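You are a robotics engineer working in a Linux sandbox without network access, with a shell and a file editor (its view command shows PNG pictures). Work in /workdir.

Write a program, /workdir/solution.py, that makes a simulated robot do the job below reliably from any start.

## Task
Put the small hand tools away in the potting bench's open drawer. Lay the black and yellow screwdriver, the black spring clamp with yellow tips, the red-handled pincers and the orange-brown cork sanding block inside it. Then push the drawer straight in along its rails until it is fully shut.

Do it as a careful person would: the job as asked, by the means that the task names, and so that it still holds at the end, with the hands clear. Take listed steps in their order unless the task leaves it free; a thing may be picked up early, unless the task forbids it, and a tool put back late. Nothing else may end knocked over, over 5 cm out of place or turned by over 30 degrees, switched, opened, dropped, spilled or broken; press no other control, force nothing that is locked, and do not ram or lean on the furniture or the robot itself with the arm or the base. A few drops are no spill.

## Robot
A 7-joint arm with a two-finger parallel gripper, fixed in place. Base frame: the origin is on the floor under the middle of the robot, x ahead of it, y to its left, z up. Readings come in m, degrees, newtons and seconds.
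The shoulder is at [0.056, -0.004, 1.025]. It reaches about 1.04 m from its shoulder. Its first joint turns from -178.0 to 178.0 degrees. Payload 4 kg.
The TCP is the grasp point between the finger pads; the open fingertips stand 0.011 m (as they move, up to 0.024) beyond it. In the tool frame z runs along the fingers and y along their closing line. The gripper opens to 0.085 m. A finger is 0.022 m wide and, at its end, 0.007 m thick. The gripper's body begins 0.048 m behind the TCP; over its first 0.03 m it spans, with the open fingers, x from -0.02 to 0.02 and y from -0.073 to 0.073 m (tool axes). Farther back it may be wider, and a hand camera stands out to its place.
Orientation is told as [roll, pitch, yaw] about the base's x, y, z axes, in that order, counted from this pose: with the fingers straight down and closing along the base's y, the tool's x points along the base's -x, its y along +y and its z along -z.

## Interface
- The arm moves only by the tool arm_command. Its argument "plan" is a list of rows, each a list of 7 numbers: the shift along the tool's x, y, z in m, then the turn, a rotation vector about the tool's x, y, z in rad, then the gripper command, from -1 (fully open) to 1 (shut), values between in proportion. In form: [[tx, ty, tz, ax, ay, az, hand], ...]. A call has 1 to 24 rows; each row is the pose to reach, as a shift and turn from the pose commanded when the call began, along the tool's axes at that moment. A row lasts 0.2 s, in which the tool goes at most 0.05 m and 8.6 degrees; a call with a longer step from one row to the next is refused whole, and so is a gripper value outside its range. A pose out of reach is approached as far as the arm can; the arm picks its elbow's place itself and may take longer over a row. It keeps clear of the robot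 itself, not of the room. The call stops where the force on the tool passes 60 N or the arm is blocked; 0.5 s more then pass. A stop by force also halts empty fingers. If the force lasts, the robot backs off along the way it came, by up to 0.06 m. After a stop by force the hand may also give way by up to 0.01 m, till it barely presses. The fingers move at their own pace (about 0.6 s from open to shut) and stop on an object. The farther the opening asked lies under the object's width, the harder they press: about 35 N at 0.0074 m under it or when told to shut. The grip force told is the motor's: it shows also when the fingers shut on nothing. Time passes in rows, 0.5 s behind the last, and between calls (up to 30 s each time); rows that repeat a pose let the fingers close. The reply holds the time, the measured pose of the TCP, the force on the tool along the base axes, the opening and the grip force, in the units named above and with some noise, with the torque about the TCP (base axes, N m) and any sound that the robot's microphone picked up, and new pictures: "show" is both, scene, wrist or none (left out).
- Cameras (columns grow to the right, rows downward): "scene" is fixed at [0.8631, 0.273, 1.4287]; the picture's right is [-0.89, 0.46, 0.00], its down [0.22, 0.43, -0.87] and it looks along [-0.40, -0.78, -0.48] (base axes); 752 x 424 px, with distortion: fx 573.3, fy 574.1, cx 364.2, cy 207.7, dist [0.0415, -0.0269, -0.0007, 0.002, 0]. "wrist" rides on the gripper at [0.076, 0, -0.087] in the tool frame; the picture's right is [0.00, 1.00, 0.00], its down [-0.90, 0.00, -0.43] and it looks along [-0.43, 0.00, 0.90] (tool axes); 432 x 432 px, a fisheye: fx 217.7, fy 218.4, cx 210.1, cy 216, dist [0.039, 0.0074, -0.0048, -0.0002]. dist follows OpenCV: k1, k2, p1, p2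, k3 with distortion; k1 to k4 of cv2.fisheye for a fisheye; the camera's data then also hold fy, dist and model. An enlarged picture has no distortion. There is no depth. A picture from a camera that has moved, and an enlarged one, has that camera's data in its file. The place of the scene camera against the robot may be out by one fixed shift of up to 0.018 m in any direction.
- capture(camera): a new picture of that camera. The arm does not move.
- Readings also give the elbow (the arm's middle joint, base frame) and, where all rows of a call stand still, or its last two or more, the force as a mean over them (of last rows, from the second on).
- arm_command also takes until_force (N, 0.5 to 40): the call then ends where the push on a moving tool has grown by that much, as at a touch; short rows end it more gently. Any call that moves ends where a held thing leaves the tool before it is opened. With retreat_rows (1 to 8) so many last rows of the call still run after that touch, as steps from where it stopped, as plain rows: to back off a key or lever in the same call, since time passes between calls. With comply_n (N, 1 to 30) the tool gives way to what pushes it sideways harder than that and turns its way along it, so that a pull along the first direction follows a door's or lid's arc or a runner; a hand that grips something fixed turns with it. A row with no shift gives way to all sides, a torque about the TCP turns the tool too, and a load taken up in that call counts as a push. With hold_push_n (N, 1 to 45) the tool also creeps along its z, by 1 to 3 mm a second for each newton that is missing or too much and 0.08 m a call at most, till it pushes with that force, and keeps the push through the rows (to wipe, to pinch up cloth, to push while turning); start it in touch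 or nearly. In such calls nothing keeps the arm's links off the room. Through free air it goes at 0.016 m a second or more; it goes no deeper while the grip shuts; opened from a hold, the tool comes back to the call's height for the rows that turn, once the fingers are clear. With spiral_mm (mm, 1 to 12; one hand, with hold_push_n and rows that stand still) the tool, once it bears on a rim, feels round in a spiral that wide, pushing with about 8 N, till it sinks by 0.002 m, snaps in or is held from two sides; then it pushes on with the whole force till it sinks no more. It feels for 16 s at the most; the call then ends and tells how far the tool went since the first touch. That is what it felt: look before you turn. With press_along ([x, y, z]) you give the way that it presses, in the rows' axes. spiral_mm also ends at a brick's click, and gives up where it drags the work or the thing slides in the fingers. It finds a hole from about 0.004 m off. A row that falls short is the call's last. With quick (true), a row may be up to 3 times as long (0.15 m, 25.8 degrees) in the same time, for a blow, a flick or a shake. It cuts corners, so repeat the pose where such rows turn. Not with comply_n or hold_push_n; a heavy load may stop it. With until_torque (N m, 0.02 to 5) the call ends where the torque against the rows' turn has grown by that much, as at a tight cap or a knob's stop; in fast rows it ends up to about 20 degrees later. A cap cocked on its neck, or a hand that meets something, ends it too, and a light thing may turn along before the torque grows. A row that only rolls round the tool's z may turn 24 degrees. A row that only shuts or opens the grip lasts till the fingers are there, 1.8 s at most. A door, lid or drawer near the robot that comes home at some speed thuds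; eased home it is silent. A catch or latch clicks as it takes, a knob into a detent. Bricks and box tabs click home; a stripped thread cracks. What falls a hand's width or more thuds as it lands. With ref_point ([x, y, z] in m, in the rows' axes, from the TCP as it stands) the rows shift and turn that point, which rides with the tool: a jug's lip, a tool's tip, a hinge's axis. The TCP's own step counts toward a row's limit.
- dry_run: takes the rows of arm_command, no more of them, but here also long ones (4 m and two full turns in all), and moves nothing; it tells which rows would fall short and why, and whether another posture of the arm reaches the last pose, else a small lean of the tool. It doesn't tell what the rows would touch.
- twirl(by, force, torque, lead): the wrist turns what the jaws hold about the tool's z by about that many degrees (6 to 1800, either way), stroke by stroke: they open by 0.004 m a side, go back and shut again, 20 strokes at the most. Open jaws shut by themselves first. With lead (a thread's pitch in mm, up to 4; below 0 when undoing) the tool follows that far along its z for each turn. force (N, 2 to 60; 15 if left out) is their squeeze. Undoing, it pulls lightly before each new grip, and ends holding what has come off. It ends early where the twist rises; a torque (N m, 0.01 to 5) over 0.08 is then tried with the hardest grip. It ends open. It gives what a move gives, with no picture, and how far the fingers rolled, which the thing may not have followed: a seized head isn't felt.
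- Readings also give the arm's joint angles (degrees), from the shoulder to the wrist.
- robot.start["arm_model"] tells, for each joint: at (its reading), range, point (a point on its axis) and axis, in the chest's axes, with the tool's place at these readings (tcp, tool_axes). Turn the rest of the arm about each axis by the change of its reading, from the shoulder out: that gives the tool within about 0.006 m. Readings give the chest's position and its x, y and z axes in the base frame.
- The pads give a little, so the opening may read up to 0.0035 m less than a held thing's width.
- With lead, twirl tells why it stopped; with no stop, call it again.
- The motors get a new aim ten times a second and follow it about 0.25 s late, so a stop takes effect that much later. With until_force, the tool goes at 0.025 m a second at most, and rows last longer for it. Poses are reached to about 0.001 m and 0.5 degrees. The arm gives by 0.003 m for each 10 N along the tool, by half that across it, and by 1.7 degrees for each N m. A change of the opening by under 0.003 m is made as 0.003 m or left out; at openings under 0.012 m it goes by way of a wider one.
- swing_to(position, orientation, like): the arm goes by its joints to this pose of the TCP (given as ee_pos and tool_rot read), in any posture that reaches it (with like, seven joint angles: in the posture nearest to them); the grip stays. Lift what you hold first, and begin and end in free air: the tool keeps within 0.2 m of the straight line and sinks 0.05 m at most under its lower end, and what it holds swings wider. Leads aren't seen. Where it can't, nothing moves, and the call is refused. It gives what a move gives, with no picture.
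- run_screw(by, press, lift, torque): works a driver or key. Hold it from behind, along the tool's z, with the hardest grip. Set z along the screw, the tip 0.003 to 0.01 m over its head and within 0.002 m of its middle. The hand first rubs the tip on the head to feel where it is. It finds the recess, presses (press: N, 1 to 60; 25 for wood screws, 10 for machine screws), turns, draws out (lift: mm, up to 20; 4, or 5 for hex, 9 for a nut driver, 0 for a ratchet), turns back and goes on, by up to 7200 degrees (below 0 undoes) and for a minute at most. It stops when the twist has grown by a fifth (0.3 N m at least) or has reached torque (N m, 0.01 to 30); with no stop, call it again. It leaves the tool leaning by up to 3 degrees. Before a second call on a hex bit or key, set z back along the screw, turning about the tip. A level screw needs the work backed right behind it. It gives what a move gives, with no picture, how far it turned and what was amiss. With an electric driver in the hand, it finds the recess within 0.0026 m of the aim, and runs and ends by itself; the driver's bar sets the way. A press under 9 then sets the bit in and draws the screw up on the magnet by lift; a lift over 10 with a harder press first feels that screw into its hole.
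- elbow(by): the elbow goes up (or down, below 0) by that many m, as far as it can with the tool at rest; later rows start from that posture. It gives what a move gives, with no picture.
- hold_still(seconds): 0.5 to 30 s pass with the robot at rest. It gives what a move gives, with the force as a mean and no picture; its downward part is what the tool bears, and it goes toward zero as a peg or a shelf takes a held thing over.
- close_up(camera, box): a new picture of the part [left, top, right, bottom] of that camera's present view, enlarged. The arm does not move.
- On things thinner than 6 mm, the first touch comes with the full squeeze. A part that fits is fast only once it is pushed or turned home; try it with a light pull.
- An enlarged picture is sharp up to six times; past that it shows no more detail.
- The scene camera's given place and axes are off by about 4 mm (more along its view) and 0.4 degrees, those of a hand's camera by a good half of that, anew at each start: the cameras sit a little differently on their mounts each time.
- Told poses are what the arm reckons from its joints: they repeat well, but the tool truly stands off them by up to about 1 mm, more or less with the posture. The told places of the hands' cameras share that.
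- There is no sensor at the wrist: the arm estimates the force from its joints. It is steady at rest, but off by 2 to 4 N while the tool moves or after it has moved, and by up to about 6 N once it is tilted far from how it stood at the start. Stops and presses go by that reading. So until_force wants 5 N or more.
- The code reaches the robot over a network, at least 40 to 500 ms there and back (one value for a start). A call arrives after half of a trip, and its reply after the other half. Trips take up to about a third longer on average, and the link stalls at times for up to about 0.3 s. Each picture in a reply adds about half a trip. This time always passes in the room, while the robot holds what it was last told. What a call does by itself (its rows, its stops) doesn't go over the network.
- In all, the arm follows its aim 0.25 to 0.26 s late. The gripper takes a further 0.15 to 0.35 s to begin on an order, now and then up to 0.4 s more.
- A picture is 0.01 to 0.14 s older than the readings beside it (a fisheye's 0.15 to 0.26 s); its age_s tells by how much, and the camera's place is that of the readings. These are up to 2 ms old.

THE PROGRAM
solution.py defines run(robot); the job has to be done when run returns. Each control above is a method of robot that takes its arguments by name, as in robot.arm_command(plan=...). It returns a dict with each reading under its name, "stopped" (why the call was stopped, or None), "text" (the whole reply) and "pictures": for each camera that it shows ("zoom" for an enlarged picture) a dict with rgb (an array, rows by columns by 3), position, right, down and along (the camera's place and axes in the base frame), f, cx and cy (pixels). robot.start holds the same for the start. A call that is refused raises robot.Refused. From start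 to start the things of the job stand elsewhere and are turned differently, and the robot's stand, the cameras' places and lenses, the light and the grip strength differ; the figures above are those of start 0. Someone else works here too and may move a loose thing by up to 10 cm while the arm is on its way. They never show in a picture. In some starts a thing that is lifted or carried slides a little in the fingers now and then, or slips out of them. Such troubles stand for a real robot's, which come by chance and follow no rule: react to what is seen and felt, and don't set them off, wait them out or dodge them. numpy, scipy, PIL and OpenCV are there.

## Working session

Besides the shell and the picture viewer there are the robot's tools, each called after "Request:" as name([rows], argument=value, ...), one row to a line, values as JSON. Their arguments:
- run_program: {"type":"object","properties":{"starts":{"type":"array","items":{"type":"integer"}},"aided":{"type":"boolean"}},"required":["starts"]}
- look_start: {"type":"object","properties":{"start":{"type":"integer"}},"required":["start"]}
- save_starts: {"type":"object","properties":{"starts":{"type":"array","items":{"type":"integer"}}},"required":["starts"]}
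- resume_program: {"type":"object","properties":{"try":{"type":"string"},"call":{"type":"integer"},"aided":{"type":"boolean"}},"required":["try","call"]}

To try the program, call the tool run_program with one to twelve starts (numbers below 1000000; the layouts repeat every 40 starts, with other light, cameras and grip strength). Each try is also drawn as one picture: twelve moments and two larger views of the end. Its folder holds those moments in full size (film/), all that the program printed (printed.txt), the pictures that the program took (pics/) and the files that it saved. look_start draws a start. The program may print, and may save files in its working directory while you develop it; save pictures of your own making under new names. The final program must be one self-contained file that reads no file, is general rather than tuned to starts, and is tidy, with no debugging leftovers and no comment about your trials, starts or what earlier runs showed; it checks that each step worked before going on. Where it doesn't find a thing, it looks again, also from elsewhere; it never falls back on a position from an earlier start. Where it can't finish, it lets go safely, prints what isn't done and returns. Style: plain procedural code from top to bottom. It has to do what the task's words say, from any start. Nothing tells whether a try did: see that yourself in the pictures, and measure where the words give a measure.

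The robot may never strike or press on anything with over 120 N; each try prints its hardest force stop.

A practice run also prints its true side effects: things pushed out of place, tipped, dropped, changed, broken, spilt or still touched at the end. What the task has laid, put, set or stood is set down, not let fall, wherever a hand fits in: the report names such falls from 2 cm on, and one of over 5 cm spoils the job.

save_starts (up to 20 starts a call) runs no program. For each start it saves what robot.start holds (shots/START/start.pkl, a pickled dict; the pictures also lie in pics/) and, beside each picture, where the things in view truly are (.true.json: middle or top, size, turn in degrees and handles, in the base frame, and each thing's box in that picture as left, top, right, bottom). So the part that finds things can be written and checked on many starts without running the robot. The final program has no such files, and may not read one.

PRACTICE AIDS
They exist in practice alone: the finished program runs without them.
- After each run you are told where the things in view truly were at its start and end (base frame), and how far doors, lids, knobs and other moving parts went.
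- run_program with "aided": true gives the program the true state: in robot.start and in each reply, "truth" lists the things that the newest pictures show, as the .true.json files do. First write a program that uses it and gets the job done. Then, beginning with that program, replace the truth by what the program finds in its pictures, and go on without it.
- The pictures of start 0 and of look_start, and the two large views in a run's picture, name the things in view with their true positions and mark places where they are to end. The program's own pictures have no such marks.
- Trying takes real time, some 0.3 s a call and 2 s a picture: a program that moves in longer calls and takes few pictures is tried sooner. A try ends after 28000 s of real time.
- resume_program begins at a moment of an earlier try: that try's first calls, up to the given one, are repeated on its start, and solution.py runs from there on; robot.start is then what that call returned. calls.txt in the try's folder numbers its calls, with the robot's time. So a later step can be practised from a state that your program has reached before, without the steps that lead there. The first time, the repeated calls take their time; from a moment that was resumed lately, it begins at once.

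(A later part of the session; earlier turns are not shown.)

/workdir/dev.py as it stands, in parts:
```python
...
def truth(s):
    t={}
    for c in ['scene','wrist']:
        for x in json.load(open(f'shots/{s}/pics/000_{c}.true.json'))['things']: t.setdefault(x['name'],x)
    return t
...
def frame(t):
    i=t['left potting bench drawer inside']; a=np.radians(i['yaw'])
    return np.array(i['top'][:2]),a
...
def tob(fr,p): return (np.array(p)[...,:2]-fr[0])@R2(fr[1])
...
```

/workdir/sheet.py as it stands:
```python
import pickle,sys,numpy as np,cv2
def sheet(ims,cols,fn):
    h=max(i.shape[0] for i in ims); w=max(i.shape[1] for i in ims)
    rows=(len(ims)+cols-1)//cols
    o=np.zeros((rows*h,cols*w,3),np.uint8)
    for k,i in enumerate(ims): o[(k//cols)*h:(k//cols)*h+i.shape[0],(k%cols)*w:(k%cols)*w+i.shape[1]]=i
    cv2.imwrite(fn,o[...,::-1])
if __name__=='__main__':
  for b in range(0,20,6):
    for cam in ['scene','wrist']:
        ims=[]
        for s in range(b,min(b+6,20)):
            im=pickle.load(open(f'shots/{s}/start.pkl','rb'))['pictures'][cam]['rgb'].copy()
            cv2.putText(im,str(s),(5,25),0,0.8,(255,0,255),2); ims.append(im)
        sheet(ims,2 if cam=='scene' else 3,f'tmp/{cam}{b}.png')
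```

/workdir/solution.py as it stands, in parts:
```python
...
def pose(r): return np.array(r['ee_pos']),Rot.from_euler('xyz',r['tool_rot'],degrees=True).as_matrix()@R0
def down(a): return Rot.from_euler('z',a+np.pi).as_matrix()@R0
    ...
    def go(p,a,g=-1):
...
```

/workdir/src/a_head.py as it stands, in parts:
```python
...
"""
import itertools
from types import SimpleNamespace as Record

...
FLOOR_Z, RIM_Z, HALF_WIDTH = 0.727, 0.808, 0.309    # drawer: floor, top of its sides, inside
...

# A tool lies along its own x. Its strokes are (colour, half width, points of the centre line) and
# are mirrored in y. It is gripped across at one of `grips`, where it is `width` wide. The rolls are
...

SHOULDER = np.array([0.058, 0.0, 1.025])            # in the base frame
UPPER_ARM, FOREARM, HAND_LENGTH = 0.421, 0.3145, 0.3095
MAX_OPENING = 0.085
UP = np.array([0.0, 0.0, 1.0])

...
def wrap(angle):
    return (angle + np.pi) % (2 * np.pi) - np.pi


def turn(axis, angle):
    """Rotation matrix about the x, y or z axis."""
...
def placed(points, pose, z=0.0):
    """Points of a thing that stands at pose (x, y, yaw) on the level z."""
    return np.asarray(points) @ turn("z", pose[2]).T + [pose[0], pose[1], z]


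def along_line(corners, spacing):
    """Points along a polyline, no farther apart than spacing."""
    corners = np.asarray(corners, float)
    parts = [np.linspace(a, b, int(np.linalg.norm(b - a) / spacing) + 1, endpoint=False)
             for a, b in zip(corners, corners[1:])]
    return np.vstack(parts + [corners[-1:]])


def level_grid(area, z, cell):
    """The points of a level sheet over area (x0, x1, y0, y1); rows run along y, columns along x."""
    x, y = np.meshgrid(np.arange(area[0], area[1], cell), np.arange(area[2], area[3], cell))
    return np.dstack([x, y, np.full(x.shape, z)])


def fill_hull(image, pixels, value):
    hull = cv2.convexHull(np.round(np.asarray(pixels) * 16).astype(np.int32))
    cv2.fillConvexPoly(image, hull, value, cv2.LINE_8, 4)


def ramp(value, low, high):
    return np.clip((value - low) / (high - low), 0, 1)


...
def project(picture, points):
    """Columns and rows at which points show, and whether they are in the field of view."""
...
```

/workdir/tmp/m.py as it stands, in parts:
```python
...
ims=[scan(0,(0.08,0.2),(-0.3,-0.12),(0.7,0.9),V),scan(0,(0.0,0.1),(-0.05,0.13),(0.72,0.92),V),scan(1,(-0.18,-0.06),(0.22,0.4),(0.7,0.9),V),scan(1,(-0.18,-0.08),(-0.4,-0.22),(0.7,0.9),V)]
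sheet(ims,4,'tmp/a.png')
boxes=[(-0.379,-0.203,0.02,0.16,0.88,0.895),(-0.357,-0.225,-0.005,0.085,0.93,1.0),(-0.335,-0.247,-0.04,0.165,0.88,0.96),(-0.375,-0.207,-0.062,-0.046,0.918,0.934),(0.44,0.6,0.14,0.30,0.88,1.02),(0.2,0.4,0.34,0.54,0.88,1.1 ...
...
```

```bash
cd /workdir; rm t1.py; python3 - <<'E'
s=open('src/a_head.py').read()
a=s.index("# A tool lies along");b=s.index("SHOULDER =")
s=s[:a]+'''# A tool lies along its own x. Its strokes are (colour, half width, half height, centre line) and
# are mirrored in y. It is gripped across at one of `grips`, where it is `width` wide, with the
# fingertips `tip_gap` over the ground. The rolls are those about its long axis that the hand may
# have at picking it up and may add at laying it down.
TOOLS = {
    "screwdriver": Record(
        height=0.026, width=0.028, grips=(-0.052, -0.066, -0.08), tip_gap=0.0025,
        pick_roll_deg=(0, 10, 20), lay_roll_deg=(0, 12, 24),
        strokes=[("dark", 0.0130, 0.012, [(-0.099, 0), (-0.075, 0)]),
                 ("dark", 0.0128, 0.012, [(-0.047, 0), (0.0, 0)]),
                 ("steel", 0.003, 0.003, [(0.0, 0), (0.1, 0)]),
                 ("yellow", 0.0142, 0.0125, [(-0.075, 0), (-0.047, 0)])]),
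    "spring clamp": Record(
        height=0.025, width=0.053, grips=(0.027,), tip_gap=0.0025,
        pick_roll_deg=(0, 6), lay_roll_deg=(0, 7, 13),
        strokes=[("steel", 0.007, 0.008, [(0.005, 0), (0.005, 0.015)]),
                 ("dark", 0.0068, 0.011, [(0.065, 0.009), (0.054, 0.016), (0.04, 0.019),
                                          (0.015, 0.0205), (-0.02, 0.025), (-0.06, 0.034)]),
                 ("yellow", 0.0055, 0.0125, [(-0.032, 0.037), (-0.078, 0.041)]),
                 ("yellow", 0.0075, 0.0125, [(0.055, 0), (0.075, 0)])]),
    "pincers": Record(
        height=0.014, width=0.039, grips=(0.008, -0.008), tip_gap=0.0015,
        pick_roll_deg=(0,), lay_roll_deg=(0, 9, 18),
        strokes=[("dark", 0.004, 0.005, [(0.025, 0.0125), (0.048, 0.0095), (0.063, 0.002)]),
                 ("dark", 0.0095, 0.007, [(0.062, 0), (0.081, 0)]),
                 ("dark", 0.004, 0.007, [(0.079, 0.007), (0.091, 0.0145), (0.103, 0.009), (0.104, 0)]),
                 ("red", 0.0062, 0.0065, [(0.025, 0.0125), (-0.03, 0.017), (-0.107, 0.02)])]),
    "sanding block": Record(
        height=0.03, width=0.062, grips=(0.0, -0.015, 0.015, -0.03, 0.03), tip_gap=0.004,
        pick_roll_deg=(0, 5, 10), lay_roll_deg=(0, 8, 16),
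        strokes=[("cork", 0.031, 0.015, [(-0.055, 0), (0.055, 0)])]),
}

'''+s[b:]
s=s.replace('''UP = np.array''','''MAX_STRETCH = 0.728                                 # shoulder to wrist
MAP_AREA, MAP_CELL = (-0.5, 0.9, -0.42, 0.64), 0.002
DRAWER_AREA = (-0.33, 0.33, -0.23, 0.11)
UP = np.array''')
open('src/a_head.py','w').write(s)
E
cat > src/b_shapes.py <<'E'
# ---------------------------------------------------------------- shapes of the hand and the tools

def tip_reach(opening):
    """How far the fingertips stand beyond the TCP; they swing on links of 57 mm."""
    return 0.0245 - 0.057 + np.sqrt(0.057 ** 2 - (opening / 2 - 0.0055) ** 2)


def hand_pieces(opening):
    """Points on the hand's convex pieces, in its own frame: two fingers, two linkages, the rest."""
    y, z = opening / 2, tip_reach(opening)
    knuckle = (0.062 + 0.11 * opening, -0.064 - 0.33 * opening)
    finger = [(y, z), (y + 0.007, z), (y + 0.012, z - 0.008), (y + 0.013, z - 0.04), (y, z - 0.04)]
    linkage = [(y, z - 0.04), (y + 0.031, z - 0.044), knuckle, (0.04, -0.1), (0.005, -0.085)]
    palm = [(0.028, -0.05), (0.043, -0.085), (0.038, -0.1), (-0.038, -0.1), (-0.043, -0.085), (-0.028, -0.05)]
    box = [(-0.03, -0.085), (-0.056, -0.085), (-0.056, -0.124), (-0.03, -0.124)]
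    camera = [(0.066, -0.097), (0.088, -0.085), (0.099, -0.107), (0.077, -0.118), (0.038, -0.125)]
    housing = [(0.035, -0.14), (0.079, -0.14), (0.079, -0.168), (0.035, -0.168)]
    pieces = []
    for outline, half, side in [(finger, 0.011, 1), (finger, 0.011, -1), (linkage, 0.017, 1),
                                (linkage, 0.017, -1), (palm, 0.02, 1)]:
        rim = along_line(outline + outline[:1], 0.013) * [side, 1]
        pieces.append(np.vstack([np.insert(rim, 0, x, 1) for x in (-half, 0, half)]))
    for outline, half in [(box, 0.018), (camera, 0.016), (housing, 0.046)]:
        rim = along_line(outline + outline[:1], 0.015)
        pieces.append(np.vstack([np.insert(rim, 1, y, 1) for y in (-half, 0, half)]))
    for back in (0.1, 0.125, 0.15, 0.18, 0.21, 0.25, 0.29, 0.33):
        radius = np.interp(back, (0.2, 0.3), (0.039, 0.06))
        pieces.append(np.array([turn("z", a) @ [radius, 0, -back] for a in np.arange(12) * np.pi / 6]))
    return pieces


def hand_mask(picture, position, axes, opening):
    """The pixels of a wrist picture that the hand itself covers."""
    mask = np.zeros(picture["rgb"].shape[:2], np.uint8)
    for piece in hand_pieces(opening)[:5]:
        column, row, _ = project(picture, piece @ axes.T + position)
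        fill_hull(mask, np.clip(np.c_[column, row], -3000, 3000), 1)
    margin = int(0.025 * picture["f"])
    return cv2.dilate(mask, np.ones((2 * margin + 1, 2 * margin + 1), np.uint8))


@functools.cache
def tool_pieces(name):
    """The colours and corners of a tool's convex pieces, about its middle."""
    colours, corners = [], []
    for colour, half_width, half_height, line in TOOLS[name].strokes:
        bevel = 1.0 if colour == "cork" else 0.45
        section = [(a * w * half_width, b * h * half_height)
                   for w, h in ((1, bevel), (bevel, 1)) for a in (-1, 1) for b in (-1, 1)]
        for side in (1, -1) if any(y for _, y in line) else (1,):
            ends = np.array([(x, side * y, 0) for x, y in line])
            for a, b in zip(ends, ends[1:]):
                across = np.cross(UP, b - a) / np.linalg.norm(b - a)
                colours.append(colour)
                corners.append([end + across * w + UP * h for end in (a, b) for w, h in section])
    return colours, np.array(corners)


@functools.cache
def tool_outline(name):
    """Points round a tool's footprint, in order, at the height of its middle."""
    image = np.zeros((200, 320), np.uint8)
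    for corners in tool_pieces(name)[1]:
        fill_hull(image, corners[:, :2] * 1000 + (160, 100), 1)
    image = np.maximum.accumulate(image, 0) & np.maximum.accumulate(image[::-1], 0)[::-1]
    contour = max(cv2.findContours(image, cv2.RETR_EXTERNAL, cv2.CHAIN_APPROX_NONE)[0], key=len)
    corners = (cv2.approxPolyDP(contour, 1.2, True)[:, 0] - (160, 100)) / 1000
    return np.insert(along_line([*corners, corners[0]], 0.009), 2, 0, 1)


# ---------------------------------------------------------------- free room

def map_cells(points, area=MAP_AREA):
    return (np.asarray(points)[..., :2] - (area[0], area[2])) / MAP_CELL


def box_heights(boxes):
    """A height map of the boxes."""
    heights = np.zeros(level_grid(MAP_AREA, 0, MAP_CELL).shape[:2], np.float32)
    for x0, x1, y0, y1, top in sorted(boxes, key=lambda box: box[4]):
        fill_hull(heights, map_cells(list(itertools.product((x0, x1), (y0, y1)))), top)
    return heights


def with_tools(heights, sightings):
    """The height map with the tools drawn in where they were seen."""
    for name, lying in sightings.items():
        layer = np.zeros_like(heights)
        outline = map_cells(placed(tool_outline(name), lying.pose))
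        cv2.fillPoly(layer, [np.round(outline).astype(np.int32)], lying.ground + TOOLS[name].height)
        heights = np.maximum(heights, layer)
    return heights


def free_room(heights, ground, area=MAP_AREA):
    """For each level of a height map above the ground, the distances to what stands that high."""
    heights = np.where(heights > ground + 0.001, np.ceil(heights / 0.004) * 0.004, 0)
    levels = np.unique(heights[heights > 0])
    gaps = [cv2.distanceTransform((heights < level).astype(np.uint8), cv2.DIST_L2, 5) for level in levels]
    gaps = [(np.minimum(gap, 30) * MAP_CELL).astype(np.float16) for gap in gaps + [heights + 30]]
    return Record(levels=levels, gaps=np.array(gaps), area=area)


def clearance(room, points):
    """The least sideways distance from each set of points to anything about as high as they are."""
    cells = (map_cells(points, room.area) + 0.5).astype(int)
    level = np.searchsorted(room.levels, points[..., 2] - 0.007)
    _, rows, columns = room.gaps.shape
    gaps = room.gaps[level, cells[..., 1].clip(0, rows - 1), cells[..., 0].clip(0, columns - 1)]
    return gaps.astype(np.float32).min(-1)


def crowding(gap):
    """The cost of coming as near to something as gap."""
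    return (np.maximum(0.018 - gap, 0) / 0.006) ** 2 + 100 * (gap < 0.003)


# ---------------------------------------------------------------- the arm's reach

def hand_axes(lean, spin):
    """The hand's axes with the fingers tipped from the vertical toward lean, its camera toward spin."""
    return Rotation.from_rotvec([lean[1], -lean[0], 0]).as_matrix() @ turn("z", spin) @ turn("x", np.pi)


def lean_and_spin(axes):
    sideways = np.hypot(*axes[:2, 2]) + 1e-9
    lean = axes[:2, 2] / sideways * np.arctan2(sideways, -axes[2, 2])
    upright = hand_axes(lean, 0).T @ axes
    return lean, -np.arctan2(upright[1, 0], upright[0, 0])


def bearing(job, position):
    offset = position - job.shoulder
    return np.arctan2(offset[..., 1], offset[..., 0])


def arm_strain(job, position, axes):
    """The cost of holding the hand so with the elbow up; infinite beyond the joints' ends."""
    wrist = position - HAND_LENGTH * axes[:, 2] - job.shoulder
    stretch = np.linalg.norm(wrist, axis=-1)
    fold = np.arccos(np.clip((stretch ** 2 + FOREARM ** 2 - UPPER_ARM ** 2) / (2 * stretch * FOREARM), -1, 1))
    slope = np.arcsin(wrist[..., 2] / stretch) - fold
    outward = wrist[..., :2] @ axes[:2, 2] / np.linalg.norm(wrist[..., :2], axis=-1)
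    bend_deg = np.degrees(np.arccos(np.clip(np.cos(slope) * outward + np.sin(slope) * axes[2, 2], -1, 1)))
    twist_deg = np.degrees(np.abs(wrap(lean_and_spin(axes)[1] - bearing(job, position))))
    cost = (2 * ramp(stretch, 0.69, MAX_STRETCH) ** 2 + 2 * ramp(stretch, 0.36, 0.29) ** 2
            + 2 * ramp(bend_deg, 85, 110) ** 2 + 2 * ramp(twist_deg, 100, 170) ** 2)
    possible = (stretch > 0.29) & (stretch < MAX_STRETCH) & (bend_deg < 110) & (twist_deg < 170)
    return np.where(possible, cost, np.inf)


def drawn_in(job, position, axes):
    """The position, drawn level toward the shoulder as far as the arm's length demands."""
    wrist = position - HAND_LENGTH * axes[:, 2] - job.shoulder
    radius = np.hypot(wrist[0], wrist[1])
    allowed = np.sqrt(max(MAX_STRETCH ** 2 - wrist[2] ** 2, 0.01))
    return position - wrist * [1, 1, 0] * max(0.0, 1 - allowed / radius)


E
cat > src/e_plan.py <<'E'
# ---------------------------------------------------------------- choosing grips and places

SLIDE_HEIGHT = 0.045    # a tool passes under the worktop's edge this high over the drawer's floor


def both_ways(degrees):
    return np.radians(sorted({sign * value for value in degrees for sign in (-1, 1)}))


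def between_pads(axes):
    """The steepest way up that keeps a thing between the pads."""
    way = UP - axes[:, 1] * axes[2, 1]
    return way / way[2]


def make_grip(job, name, lying, room, style):
    """The grip of that style on a lying tool, or None if it cannot be had.

    `position` and `axes` are the hand's; `hold` tells the same about the tool's middle.
    """
    tool = TOOLS[name]
    flip, pitch, station, roll, play = style
    hold_axes = turn("x", roll) @ turn("z", flip) @ turn("x", np.pi) @ turn("y", pitch)
    opening = min(tool.width + play, MAX_OPENING)
    spread = [piece @ hold_axes.T for piece in hand_pieces(opening)]
    shut = np.vstack(hand_pieces(tool.width - 0.003)[:2]) @ hold_axes.T
    lowest = min(shut[:, 2].min(), np.vstack(spread[:2])[:, 2].min(), np.vstack(spread[2:4])[:, 2].min() - 0.006)
    back = (tool.tip_gap - tool.height / 2 - lowest) / -hold_axes[2, 2]
    offset = np.array([station, 0, 0]) - back * hold_axes[:, 2]
    if np.vstack(spread[4:])[:, 2].min() + offset[2] < tool.height / 2 + 0.012:
        return None
    position = placed(offset, lying.pose, lying.ground + tool.height / 2)
    axes = turn("z", lying.pose[2]) @ hold_axes
    strain = float(arm_strain(job, position + 0.02 * UP, axes))
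    if not np.isfinite(strain):
        return None
    hand = np.vstack(hand_pieces(opening)) @ axes.T + position
    gap = clearance(room, np.vstack([hand, hand + between_pads(axes) * (tool.height + 0.015)]))
    if gap < 0.003:
        return None
    cost = (strain + crowding(gap) + (pitch / 0.55) ** 2 * 0.025 / tool.height
            + (roll * tool.width / 0.006) ** 2 + ((station - tool.grips[0]) / 0.025) ** 2 + (0.022 - play) * 200)
    return Record(position=position, axes=axes, opening=opening, hold=(offset, hold_axes), cost=cost, style=style)


def grips_for(job, name, lying, room):
    """The possible grips on a lying tool, best first."""
    tool = TOOLS[name]
    grips = []
    for basis in itertools.product((0, np.pi), np.radians(np.arange(-30, 61, 10)), tool.grips):
        variants = [make_grip(job, name, lying, room, (*basis, roll, play))
                    for roll in both_ways(tool.pick_roll_deg) for play in (0.022, 0.012)]
        grips += sorted(filter(None, variants), key=lambda grip: grip.cost)[:1]
    return sorted(grips, key=lambda grip: grip.cost)[:24]


def floor_spots(name, yaw, rooms):
    """Where a tool so turned fits the drawer: middles, costs, and how far it must slide in."""
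    outline = placed(tool_outline(name), (0, 0, yaw))
    spots = level_grid((-0.29, 0.29, -0.19, 0.06), rooms.ground, 0.004).reshape(-1, 3)
    for stride in (12, 4, 1):
        gaps = clearance(rooms.floor, spots[:, None] + outline[::stride])
        spots, gaps = spots[gaps >= 0.003], gaps[gaps >= 0.003]
    slides = np.full(len(spots), np.nan)
    for slide in np.arange(0.1, -0.001, -0.01):
        slides[clearance(rooms.whole, spots[:, None] + outline + [0, -slide, SLIDE_HEIGHT + 0.01]) > 0.011] = slide
    fits = np.isfinite(slides)
    return spots[fits], crowding(gaps[fits]) + 8 * slides[fits], slides[fits]


def berths_for(job, name, grips, rooms):
    """The ways to lay a tool in the drawer with one of these grips, best first."""
    tool = TOOLS[name]
    pieces = hand_pieces(min(tool.width + RELEASE_PLAY, MAX_OPENING))
    body = tool_pieces(name)[1].reshape(-1, 3)
    finger_count = len(pieces[0]) + len(pieces[1])
    stances = []
    for grip, roll in itertools.product(grips, both_ways(tool.lay_roll_deg)):
        tilt = turn("x", roll)
        hand = (np.vstack(pieces) @ grip.hold[1].T + grip.hold[0]) @ tilt.T
        middle = -min((body @ tilt.T)[:, 2].min(), hand[:finger_count, 2].min())
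        settling = max(middle - tool.height / 2, 0)
        if settling < 0.011 and hand[finger_count:, 2].min() + middle > 0.008:
            cost = grip.cost + (settling / 0.006) ** 2 + abs(roll)
            stances.append((grip, tilt, hand + middle * UP, middle, cost))
    best = {}
    for yaw in np.radians(np.arange(-180, 180, 10)):
        spots, spot_costs, slides = floor_spots(name, yaw, rooms)
        for grip, tilt, hand, middle, cost in stances if len(spots) else ():
            attitude = turn("z", yaw) @ tilt
            axes, hand = attitude @ grip.hold[1], placed(hand, (0, 0, yaw))
            keep = np.arange(len(spots))
            for stride in (31, 7):
                keep = keep[clearance(rooms.whole, spots[keep, None] + hand[::stride]) >= 0.003]
            if not len(keep):
                continue
            points = spots[keep, None] + hand
            entry = points - slides[keep, None, None] * [0, 1, 0] + SLIDE_HEIGHT * UP
            leaving = points + between_pads(axes) * tool.height
            gaps = np.min([clearance(rooms.whole, stage) for stage in (entry, points, leaving)], 0)
            positions = spots[keep] + middle * UP + attitude @ grip.hold[0]
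            swing = abs(twist(job, positions[0], axes) - twist(job, grip.position, grip.axes))
            costs = cost + spot_costs[keep] + crowding(gaps) + 0.4 * swing
            costs += (arm_strain(job, positions, axes) + arm_strain(job, positions + 0.19 * UP, axes)) / 2
            for i, position, total in zip(keep, positions, costs):
                key = (yaw, int(spots[i, 0] // 0.008), int(spots[i, 1] // 0.008))
                if total < (best[key].cost if key in best else 60):
                    best[key] = Record(pose=np.array([spots[i, 0], spots[i, 1], yaw]), position=position,
                                       axes=axes, slide=slides[i], grip=grip, cost=total)
    berths = sorted(best.values(), key=lambda berth: berth.cost)[:1200]
    for berth in berths:
        berth.outline = placed(tool_outline(name), berth.pose, rooms.ground)
        berth.fingers = np.vstack(pieces[:2])[::2] @ berth.axes.T + berth.position
    return berths


def spread_out(berths, costs, count):
    """Indices of the cheapest berths that differ markedly from one another."""
    chosen = {}
    for i in np.argsort(costs):
        chosen.setdefault(tuple(berths[i].pose // (0.016, 0.024, 0.3)), i)
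        if len(chosen) == count:
            break
    return list(chosen.values())


def arrange(choices):
    """One berth from each list, so that the tools and the fingers that lay them keep clear of each other."""
    points = [np.array([np.vstack([b.outline, b.fingers]) for b in berths], np.float32) for berths in choices]
    blank = np.zeros(level_grid(DRAWER_AREA, 0, MAP_CELL).shape[:2], np.float32)
    beam = [([], 0.0, [np.array([berth.cost for berth in berths]) for berths in choices])]
    for index, berths in enumerate(choices):
        hindrance, grown = {}, []
        for laid, spent, costs in beam:
            for i in spread_out(berths, costs[0], 200 if index == 0 else 30):
                if i not in hindrance:
                    outline = np.round(map_cells(berths[i].outline, DRAWER_AREA)).astype(np.int32)
                    room = free_room(cv2.fillPoly(blank.copy(), [outline], FLOOR_Z + 0.03), FLOOR_Z, DRAWER_AREA)
                    hindrance[i] = [crowding(clearance(room, later)) for later in points[index + 1:]]
                grown.append((laid + [berths[i]], spent + costs[0][i], [c + h for c, h in zip(costs[1:], hindrance[i])]))
        beam = sorted(grown, key=lambda state: state[1] + sum(costs.min() for costs in state[2]))[:30]
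    return beam[0][0], beam[0][1]


E
python3 - <<'E'
s=open('/workdir/src/a_head.py').read()
s=s.replace("import itertools\n","import functools\nimport itertools\n").replace("MAX_OPENING = 0.085\n","MAX_OPENING, RELEASE_PLAY = 0.085, 0.007\n")
open('/workdir/src/a_head.py','w').write(s)
s=open('/workdir/src/b_shapes.py').read()
s=s.replace("def hand_pieces","@functools.cache\ndef hand_pieces")
s=s.replace('''def arm_strain''','''def twist(job, position, axes):
    """How far the hand's camera is turned from facing away from the shoulder."""
    return wrap(lean_and_spin(axes)[1] - bearing(job, position))


def arm_strain''').replace("np.abs(wrap(lean_and_spin(axes)[1] - bearing(job, position)))","np.abs(twist(job, position, axes))")
open('/workdir/src/b_shapes.py','w').write(s)
E
cat >> dev.py <<'E'
NAMES={'screwdriver':('cross-head screwdriver',0),'spring clamp':('spring clamp',-0.0215),'pincers':('pincers',-0.005),'sanding block':('sanding block',0)}
def toolpose(t,fr,n):
    tn,off=NAMES[n];x=t[tn];y=np.radians(x['yaw'])-fr[1];y=(y+np.pi)%(2*np.pi)-np.pi
    return np.r_[tob(fr,x['centre'])+off*np.array([-np.sin(y),np.cos(y)]),y]
def load(*parts):
    import types,glob
    m=types.ModuleType('m');src=''.join(open(f).read() for f in sorted(glob.glob('src/*.py')) if not parts or f[4] in parts[0])
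    open('tmp/cur.py','w').write(src);exec(compile(src,'tmp/cur.py','exec'),m.__dict__);return m
E
cat > tmp/plan.py <<'E'
from dev import *
import time,sys
m=load('abce');np.set_printoptions(precision=3,suppress=True)
low=m.box_heights(m.DRAWER_WALLS+[(-0.33,0.33,0.085,0.3,0.8),(-0.2375,-0.0025,-0.1365,-0.1195,0.761),(-0.186,-0.014,-0.062,-0.054,0.735)])
cv2.circle(low,tuple(np.round(m.map_cells([0.17,-0.108])).astype(int)),28,0.752,-1)
top=m.box_heights([m.WORKTOP]+m.VICE);cv2.circle(top,tuple(np.round(m.map_cells([0.52,0.225])).astype(int)),43,1.02,-1)
ims=[]
for s in range(28):
    t0=time.time();t=truth(s);fr=frame(t);job=m.Record(shoulder=np.r_[tob(fr,m.SHOULDER),1.025])
    S={n:m.Record(pose=toolpose(t,fr,n),ground=0.88) for n in m.TOOLS};ch=[];names=list(S)
    for k,n in enumerate(names):
        H=m.with_tools(np.maximum(low,top),{o:S[o] for o in names[k+1:]})
        G=m.grips_for(job,n,S[n],m.free_room(H,0.88))
        rooms=m.Record(ground=0.727,floor=m.free_room(low,0.727),whole=m.free_room(H,0.727))
        B=m.berths_for(job,n,G,rooms)
        if B: ch.append(B)
        else: print('  NONE',n,len(G))
    t1=time.time();L,c=m.arrange(ch)
    print(s,round(t1-t0,1),round(time.time()-t1,1),'cost %.1f'%c,[f"{len(B)} {b.cost:.1f}/{b.grip.cost:.1f} p{np.degrees(b.grip.style[1]):.0f} r{np.degrees(b.grip.style[3]):.0f}" for b,B in zip(L,ch)],flush=True)
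    im=np.repeat((np.clip((low-0.7)*2000,0,255)).astype(np.uint8)[...,None],3,2)
    for b in L:
        cv2.polylines(im,[np.round(m.map_cells(b.outline)).astype(np.int32)],True,(255,255,0))
        for q in m.map_cells(b.fingers): cv2.circle(im,tuple(np.round(q).astype(int)),0,(255,0,0))
        cv2.line(im,*[tuple(np.round(m.map_cells(q)).astype(int)) for q in (b.position,b.position-0.1*b.axes[:,2])],(0,255,0))
    ims.append(im[95:260,85:415][::-1].copy());cv2.putText(ims[-1],str(s),(15,30),0,0.5,(255,0,255))
sheet(ims,4,'tmp/a.png')
E
timeout 570 python3 - < tmp/plan.py
```

```text
  NONE screwdriver 0
0 70.5 1.8 cost 20.6 ['933 12.1/2.5 p10 r-6', '431 4.5/1.6 p30 r0', '1200 3.7/2.1 p-10 r5']
1 93.8 4.1 cost 19.1 ['1200 4.3/1.5 p30 r0', '994 1.2/0.9 p30 r0', '448 10.2/1.3 p20 r0', '1200 3.5/2.2 p30 r0']
2 92.8 3.5 cost 18.4 ['1200 1.9/0.8 p10 r10', '914 2.6/1.6 p40 r0', '499 9.2/0.2 p10 r0', '1200 4.7/2.8 p40 r-5']
  NONE pincers 0
3 125.3 2.5 cost 7.8 ['1200 2.2/0.8 p-10 r10', '860 2.4/1.6 p0 r-6', '1200 3.2/2.3 p30 r0']
  NONE sanding block 0
4 78.5 3.6 cost 12.2 ['1200 2.6/0.7 p0 r10', '1200 0.4/0.1 p10 r0', '586 9.3/0.2 p10 r0']
```

```bash
cd /workdir; python3 - <<'E'
s=open('src/b_shapes.py').read()
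a=s.index("@functools.cache\ndef hand_pieces");b=s.index("def hand_mask")
s=s[:a]+'''@functools.cache
def hand_pieces(opening, spacing=0.014):
    """Points on the hand's convex pieces, in its own frame: two fingers, two linkages, the rest."""
    y, z = opening / 2, tip_reach(opening)
    knuckle = (0.062 + 0.11 * opening, -0.064 - 0.33 * opening)
    finger = [(y, z - 0.04), (y, z), (y + 0.007, z), (y + 0.012, z - 0.008), (y + 0.013, z - 0.04)]
    linkage = [(0.005, -0.085), (y + 0.003, z - 0.042), (y + 0.031, z - 0.044), knuckle, (0.04, -0.1)]
    palm = [(0.043, -0.085), (0.028, -0.05), (-0.028, -0.05), (-0.043, -0.085)]
    box = [(-0.03, -0.085), (-0.056, -0.085), (-0.056, -0.124)]
    camera = [(0.066, -0.097), (0.088, -0.085), (0.099, -0.107)]
    housing = [(0.035, -0.14), (0.079, -0.14), (0.079, -0.168)]
    pieces = []
    for outline, half, side in [(finger, 0.011, 1), (finger, 0.011, -1), (linkage, 0.016, 1),
                                (linkage, 0.016, -1), (palm, 0.02, 1)]:
        rim = along_line(outline, spacing) * [side, 1]
        pieces.append(np.vstack([np.insert(rim, 0, x, 1) for x in (-half, half)]))
    for outline, half in [(box, 0.018), (camera, 0.016), (housing, 0.046)]:
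        rim = along_line(outline, spacing)
        pieces.append(np.vstack([np.insert(rim, 1, y, 1) for y in along_line([[-half], [half]], 1.5 * spacing)]))
    for back in along_line([[0.1], [0.14], [0.33]], 2 * spacing)[:, 0]:
        radius = np.interp(back, (0.2, 0.3), (0.039, 0.06))
        pieces.append(np.array([turn("z", a) @ [radius, 0, -back] for a in np.arange(10) * np.pi / 5]))
    return pieces


'''+s[b:]
a=s.index("def free_room");b=s.index("def crowding")
s=s[:a]+'''def free_room(heights, ground, area=MAP_AREA):
    """For each level of a height map above the ground, the distances to what stands that high."""
    heights = np.where(heights > ground + 0.001, np.ceil(heights / 0.004) * 0.004, 0)
    levels = np.unique(heights[heights > 0])
    gaps = np.full((len(levels) + 1, *heights.shape), 255, np.uint8)
    for gap, level in zip(gaps, levels):
        cells = cv2.distanceTransform((heights < level).astype(np.uint8), cv2.DIST_L2, 5)
        gap[:] = np.minimum(cells * (MAP_CELL / GAP_UNIT), 255)
    return Record(levels=levels + 0.006, gaps=gaps, area=area)


def clearance(room, points):
    """The least sideways distance from each set of points to anything about as high as they are."""
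    cells = (map_cells(points, room.area) + 0.5).astype(int)
    level = np.searchsorted(room.levels, points[..., 2])
    _, rows, columns = room.gaps.shape
    return room.gaps[level, cells[..., 1].clip(0, rows - 1), cells[..., 0].clip(0, columns - 1)].min(-1) * GAP_UNIT


def clearance_over(room, points, spots):
    """The clearance of one set of points, shifted to each spot of a level grid of map cells."""
    points = points + spots[0, 0]
    cells = (map_cells(points, room.area) + 0.5).astype(int)
    level = np.searchsorted(room.levels, points[:, 2])
    windows = np.lib.stride_tricks.sliding_window_view(room.gaps, spots.shape[:2], (1, 2))
    on_map = (cells >= 0).all(1)
    return windows[level[on_map], cells[on_map, 1], cells[on_map, 0]].min(0) * np.float32(GAP_UNIT)


'''+s[b:]
open('src/b_shapes.py','w').write(s)
s=open('src/a_head.py').read()
s=s.replace("MAP_AREA, MAP_CELL = (-0.5, 0.9, -0.42, 0.64), 0.002","MAP_AREA, MAP_CELL, GAP_UNIT = (-0.54, 0.9, -0.45, 0.63), 0.003, 0.00025").replace("MAX_STRETCH = 0.728","MAX_STRETCH = 0.731")
s=s.replace("pick_roll_deg=(0, 10, 20)","pick_roll_deg=(0, 10, 20, 30)").replace("pick_roll_deg=(0, 6),","pick_roll_deg=(0, 4, 8),").replace("pick_roll_deg=(0,),","pick_roll_deg=(0, 4),")
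open('src/a_head.py','w').write(s)

s=open('src/e_plan.py').read()
a=s.index("def make_grip");b=s.index("def spread_out")
s=s[:a]+'''def make_grip(job, name, lying, room, style):
    """The grip of that style on a lying tool, or None if it cannot be had.

    `position` and `axes` are the hand's when shut; `hold` tells the same about the tool's middle.
    While it is open, a rolled hand must stand higher by `rise`.
    """
    tool = TOOLS[name]
    flip, pitch, station, roll, play = style
    hold_axes = turn("x", roll) @ turn("z", flip) @ turn("x", np.pi) @ turn("y", pitch)
    opening = min(tool.width + play, MAX_OPENING)
    lowest, lowest_open = [(np.vstack(hand_pieces(width, 1)[:4]) @ hold_axes[2]).min()
                           for width in (tool.width, opening)]
    way_up = between_pads(hold_axes)
    offset = np.array([station, 0, 0]) - (tip_reach(tool.width) - 0.4 * tool.height) * hold_axes[:, 2]
    offset += way_up * (tool.tip_gap - tool.height / 2 - lowest - offset[2])
    position = placed(offset, lying.pose, lying.ground + tool.height / 2)
    axes = turn("z", lying.pose[2]) @ hold_axes
    strain = float(arm_strain(job, position + 0.015 * UP, axes))
    if strain > 99 or (np.vstack(hand_pieces(opening, 1)[4:]) @ axes[2]).min() + offset[2] < tool.height / 2 + 0.012:
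        return None
    rise = max(lowest - lowest_open, 0) * between_pads(axes)
    hand = np.vstack(hand_pieces(opening)) @ axes.T + position + rise
    gap = clearance(room, np.vstack([hand, hand + between_pads(axes) * (tool.height + 0.015)]))
    if gap < 0.003:
        return None
    cost = (strain + crowding(gap) + (pitch / 0.55) ** 2 * 0.025 / tool.height + (0.022 - play) * 200
            + (roll * tool.width / tool.height / 0.2) ** 2 + ((station - tool.grips[0]) / 0.025) ** 2)
    return Record(position=position, axes=axes, opening=opening, rise=rise, hold=(offset, hold_axes),
                  cost=cost, style=style)


def grips_for(job, name, lying, room):
    """The possible grips on a lying tool, best first."""
    tool = TOOLS[name]
    grips = []
    for basis in itertools.product((0, np.pi), np.radians(np.arange(-40, 61, 10)), tool.grips):
        variants = [make_grip(job, name, lying, room, (*basis, roll, play))
                    for roll in both_ways(tool.pick_roll_deg) for play in (0.022, 0.012)]
        grips += sorted(filter(None, variants), key=lambda grip: grip.cost)[:1]
    return sorted(grips, key=lambda grip: grip.cost)[:20]


def stances_for(name, grips):
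    """The ways to tilt a gripped tool about its long axis so that it barely settles when let go."""
    tool = TOOLS[name]
    body = tool_pieces(name)[1].reshape(-1, 3)
    pieces = hand_pieces(tool.width + RELEASE_PLAY, 1)
    stances = []
    for grip, roll in itertools.product(grips, both_ways(tool.lay_roll_deg)):
        offset, axes = turn("x", roll) @ grip.hold[0], turn("x", roll) @ grip.hold[1]
        fingers, rest = [(np.vstack(part) @ axes[2]).min() + offset[2] for part in (pieces[:2], pieces[2:])]
        middle = -min((body @ turn("x", roll)[2]).min(), fingers, rest - 0.008)
        settling = max(middle - tool.height / 2, 0)
        if settling < 0.011:
            cost = grip.cost + (settling / 0.006) ** 2 + abs(roll)
            stances.append(Record(grip=grip, offset=offset + middle * UP, axes=axes, cost=cost))
    return stances


def floor_spots(name, yaw, rooms, spots):
    """For a tool so turned, the cost of lying at each spot and how far it must slide in to get there."""
    outline = placed(tool_outline(name), (0, 0, yaw))
    passable = clearance_over(rooms.whole, outline + (SLIDE_HEIGHT + 0.01) * UP, spots)
    entries = []
    for rows in range(0, 34, 3):
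        gaps = np.vstack([np.zeros((rows, spots.shape[1])), passable[:len(spots) - rows]])
        entries.append(crowding(gaps - 0.002) + 10 * rows * MAP_CELL)
    costs = crowding(clearance_over(rooms.floor, outline, spots)) + np.min(entries, 0)
    return costs, np.argmin(entries, 0) * 3 * MAP_CELL


def berths_for(job, name, grips, rooms):
    """The ways to lay a tool in the drawer with one of these grips, best first."""
    tool = TOOLS[name]
    opening = tool.width + RELEASE_PLAY
    corners, surface = np.vstack(hand_pieces(opening, 1)), np.vstack(hand_pieces(opening))
    spots = level_grid((-0.285, 0.286, -0.186, 0.06), rooms.ground, MAP_CELL)
    stances = stances_for(name, grips)
    berths = {}
    for yaw in np.radians(np.arange(-180, 180, 10)) if stances else ():
        spot_costs, slides = floor_spots(name, yaw, rooms, spots)
        free = spot_costs < 20
        places, slides = spots[free], slides[free]
        costs, hand_costs = np.full((2, len(stances), len(places)), np.inf)
        for k, stance in enumerate(stances if len(places) else ()):
            offset, axes = turn("z", yaw) @ stance.offset, turn("z", yaw) @ stance.axes
            swing = twist(job, np.zeros(3), axes) - twist(job, stance.grip.position, stance.grip.axes)
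            gaps = clearance_over(rooms.whole, corners @ axes.T + offset, spots)[free]
            fits = gaps >= 0.003
            if fits.any():
                strain = arm_strain(job, places[fits] + offset + [[0 * UP], [0.19 * UP]], axes).mean(0)
                costs[k, fits], hand_costs[k, fits] = stance.cost + 0.4 * abs(swing) + strain, crowding(gaps[fits])
        costs += spot_costs[free]
        totals, best = (costs + hand_costs).min(0), (costs + hand_costs).argmin(0)
        for i in np.argsort(totals)[:(totals < 40).sum()]:
            key = (yaw, places[i, 0] // 0.012, places[i, 1] // 0.012)
            if key not in berths:
                stance = stances[best[i]]
                berths[key] = Record(pose=np.array([*places[i, :2], yaw]), slide=slides[i], grip=stance.grip,
                                     position=places[i] + turn("z", yaw) @ stance.offset,
                                     axes=turn("z", yaw) @ stance.axes, cost=costs[best[i], i], rank=totals[i])
    berths = sorted(berths.values(), key=lambda berth: berth.rank)[:900]
    for berth in berths:
        hand = surface @ berth.axes.T + berth.position
        stages = [hand + [0, -berth.slide, SLIDE_HEIGHT], hand, hand + between_pads(berth.axes) * tool.height]
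        berth.cost += crowding(clearance(rooms.whole, np.vstack(stages)))
        berth.outline = placed(tool_outline(name), berth.pose, rooms.ground)
        berth.fingers = np.vstack(hand_pieces(opening, 1)[:4]) @ berth.axes.T + berth.position
    return sorted((berth for berth in berths if berth.cost < 60), key=lambda berth: berth.cost)


'''+s[b:]
open('src/e_plan.py','w').write(s)
s=open('tmp/plan.py').read()
s=s.replace(",28,0.752",",19,0.752").replace(",43,1.02",",29,1.02").replace("im[95:260,85:415][::-1].copy()","cv2.resize(im[70:182,68:292][::-1].copy(),None,fx=1.5,fy=1.5)").replace("range(28)","range(int(sys.argv[1]),28,2)").replace("'tmp/a.png'","f'tmp/a{sys.argv[1]}.png'")
open('tmp/plan.py','w').write(s)
E
export OMP_NUM_THREADS=1 OPENBLAS_NUM_THREADS=1; timeout 570 python3 - 0 < tmp/plan.py > tmp/o0 2>&1 & timeout 570 python3 - 1 < tmp/plan.py > tmp/o1 2>&1; wait; cat tmp/o0 tmp/o1
```

```text
0 11.4 2.6 cost 41.7 ['749 12.6/8.8 p-10 r-30', '666 4.9/0.4 p20 r0', '561 12.6/2.0 p30 r0', '898 7.9/2.5 p10 r5']
2 11.7 4.6 cost 20.1 ['891 2.2/1.0 p10 r10', '657 2.6/0.8 p10 r0', '750 8.5/0.2 p10 r0', '785 6.6/3.3 p40 r0']
  NONE sanding block 0
4 11.7 3.5 cost 11.5 ['873 2.5/0.9 p0 r10', '764 0.5/0.1 p10 r0', '737 8.5/0.2 p10 r0']
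6 18.4 2.7 cost 41.6 ['721 11.9/9.7 p-20 r30', '837 1.4/0.4 p20 r0', '366 15.1/3.2 p40 r0', '898 5.8/0.7 p20 r0']
8 15.3 3.6 cost 26.5 ['791 10.2/9.2 p20 r20', '671 0.8/0.4 p20 r0', '772 8.3/1.4 p0 r-4', '899 7.2/2.8 p40 r5']
10 13.1 3.1 cost 17.7 ['900 1.7/0.0 p0 r0', '690 0.9/0.4 p20 r0', '604 10.2/1.9 p10 r0', '852 4.8/2.2 p30 r0']
  NONE spring clamp 0
12 13.7 2.1 cost 15.0 ['893 5.2/4.6 p20 r20', '787 8.2/0.0 p0 r0', '898 1.6/0.4 p0 r0']
14 8.0 2.9 cost 34.7 ['792 5.4/4.0 p10 r0', '648 0.8/0.3 p10 r0', '318 19.7/5.6 p50 r0', '821 8.8/6.8 p40 r-10']
16 13.4 3.3 cost 26.9 ['896 4.5/0.9 p30 r0', '803 8.0/0.7 p0 r4', '599 10.6/1.4 p20 r0', '886 2.9/1.1 p30 r0']
  NONE spring clamp 0
18 8.5 1.8 cost 12.4 ['893 3.3/0.9 p30 r0', '740 2.7/1.1 p20 r0', '790 6.4/2.9 p40 r0']
20 13.0 4.5 cost 28.2 ['900 1.9/0.4 p20 r0', '758 13.0/1.8 p10 r-4', '571 10.5/1.6 p30 r0', '900 1.8/0.0 p0 r0']
22 15.2 3.2 cost 18.2 ['900 2.6/1.4 p20 r10', '657 0.9/0.4 p20 r0', '653 9.4/1.0 p10 r0', '834 5.4/2.4 p30 r0']
  NONE spring clamp 0
24 12.2 1.7 cost 24.5 ['803 6.9/3.9 p10 r20', '162 15.0/7.7 p50 r-4', '899 1.7/0.4 p10 r0']
  NONE sanding block 0
26 9.1 2.4 cost 11.6 ['899 1.6/0.0 p0 r0', '562 1.5/0.9 p30 r0', '674 8.5/0.2 p10 r0']
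1 9.3 2.6 cost 21.0 ['887 4.0/1.4 p30 r0', '566 1.4/0.9 p30 r0', '566 10.6/1.3 p20 r0', '847 5.0/2.2 p30 r0']
  NONE pincers 0
3 11.6 1.8 cost 9.8 ['895 2.5/0.9 p0 r10', '602 2.6/0.4 p20 r0', '827 4.7/2.3 p30 r0']
5 16.0 3.6 cost 20.2 ['805 3.8/2.3 p10 r10', '403 3.3/2.4 p40 r4', '749 8.4/0.2 p10 r0', '898 4.7/2.2 p30 r0']
  NONE sanding block 0
7 10.9 1.8 cost 16.2 ['894 2.7/0.5 p20 r0', '574 1.2/0.7 p20 r0', '523 12.3/2.2 p30 r0']
9 13.1 4.1 cost 25.0 ['898 0.7/0.0 p0 r0', '859 8.1/3.1 p10 r8', '601 7.9/0.7 p20 r0', '790 6.5/3.0 p40 r0']
11 15.3 3.1 cost 27.0 ['801 5.3/1.9 p40 r0', '710 6.7/0.9 p30 r0', '545 13.5/1.6 p30 r0', '900 1.0/0.4 p0 r0']
13 11.1 4.5 cost 17.1 ['899 2.1/0.0 p0 r0', '717 0.4/0.1 p10 r0', '676 9.5/1.3 p10 r0', '850 5.0/2.2 p30 r0']
  NONE spring clamp 0
15 12.3 2.0 cost 9.3 ['894 2.5/0.2 p10 r0', '777 2.4/0.2 p10 r0', '843 4.4/2.6 p30 r0']
17 12.5 3.4 cost 18.8 ['884 2.7/0.1 p0 r0', '787 2.6/1.6 p40 r0', '663 8.6/0.2 p10 r0', '899 4.9/2.2 p30 r0']
  NONE pincers 0
19 11.3 1.9 cost 15.5 ['884 7.9/5.1 p-10 r-20', '853 1.4/0.7 p10 r-4', '871 5.2/0.9 p-20 r0']
21 8.5 3.6 cost 29.6 ['875 11.0/8.3 p30 r-20', '722 0.5/0.1 p10 r0', '603 9.3/1.0 p10 r0', '875 8.7/6.6 p40 r10']
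23 15.3 3.4 cost 32.8 ['806 10.3/8.0 p-10 r30', '678 1.2/0.5 p20 r0', '605 10.1/1.8 p10 r0', '900 4.8/0.4 p-10 r0']
25 17.2 4.4 cost 23.5 ['896 2.6/1.8 p20 r-10', '802 8.5/0.1 p10 r0', '751 8.0/1.1 p0 r4', '895 4.4/3.7 p10 r10']
27 12.6 2.9 cost 24.5 ['579 8.6/7.4 p50 r0', '641 2.5/0.4 p10 r0', '678 8.5/0.2 p10 r0', '900 4.9/2.2 p30 r0']
```

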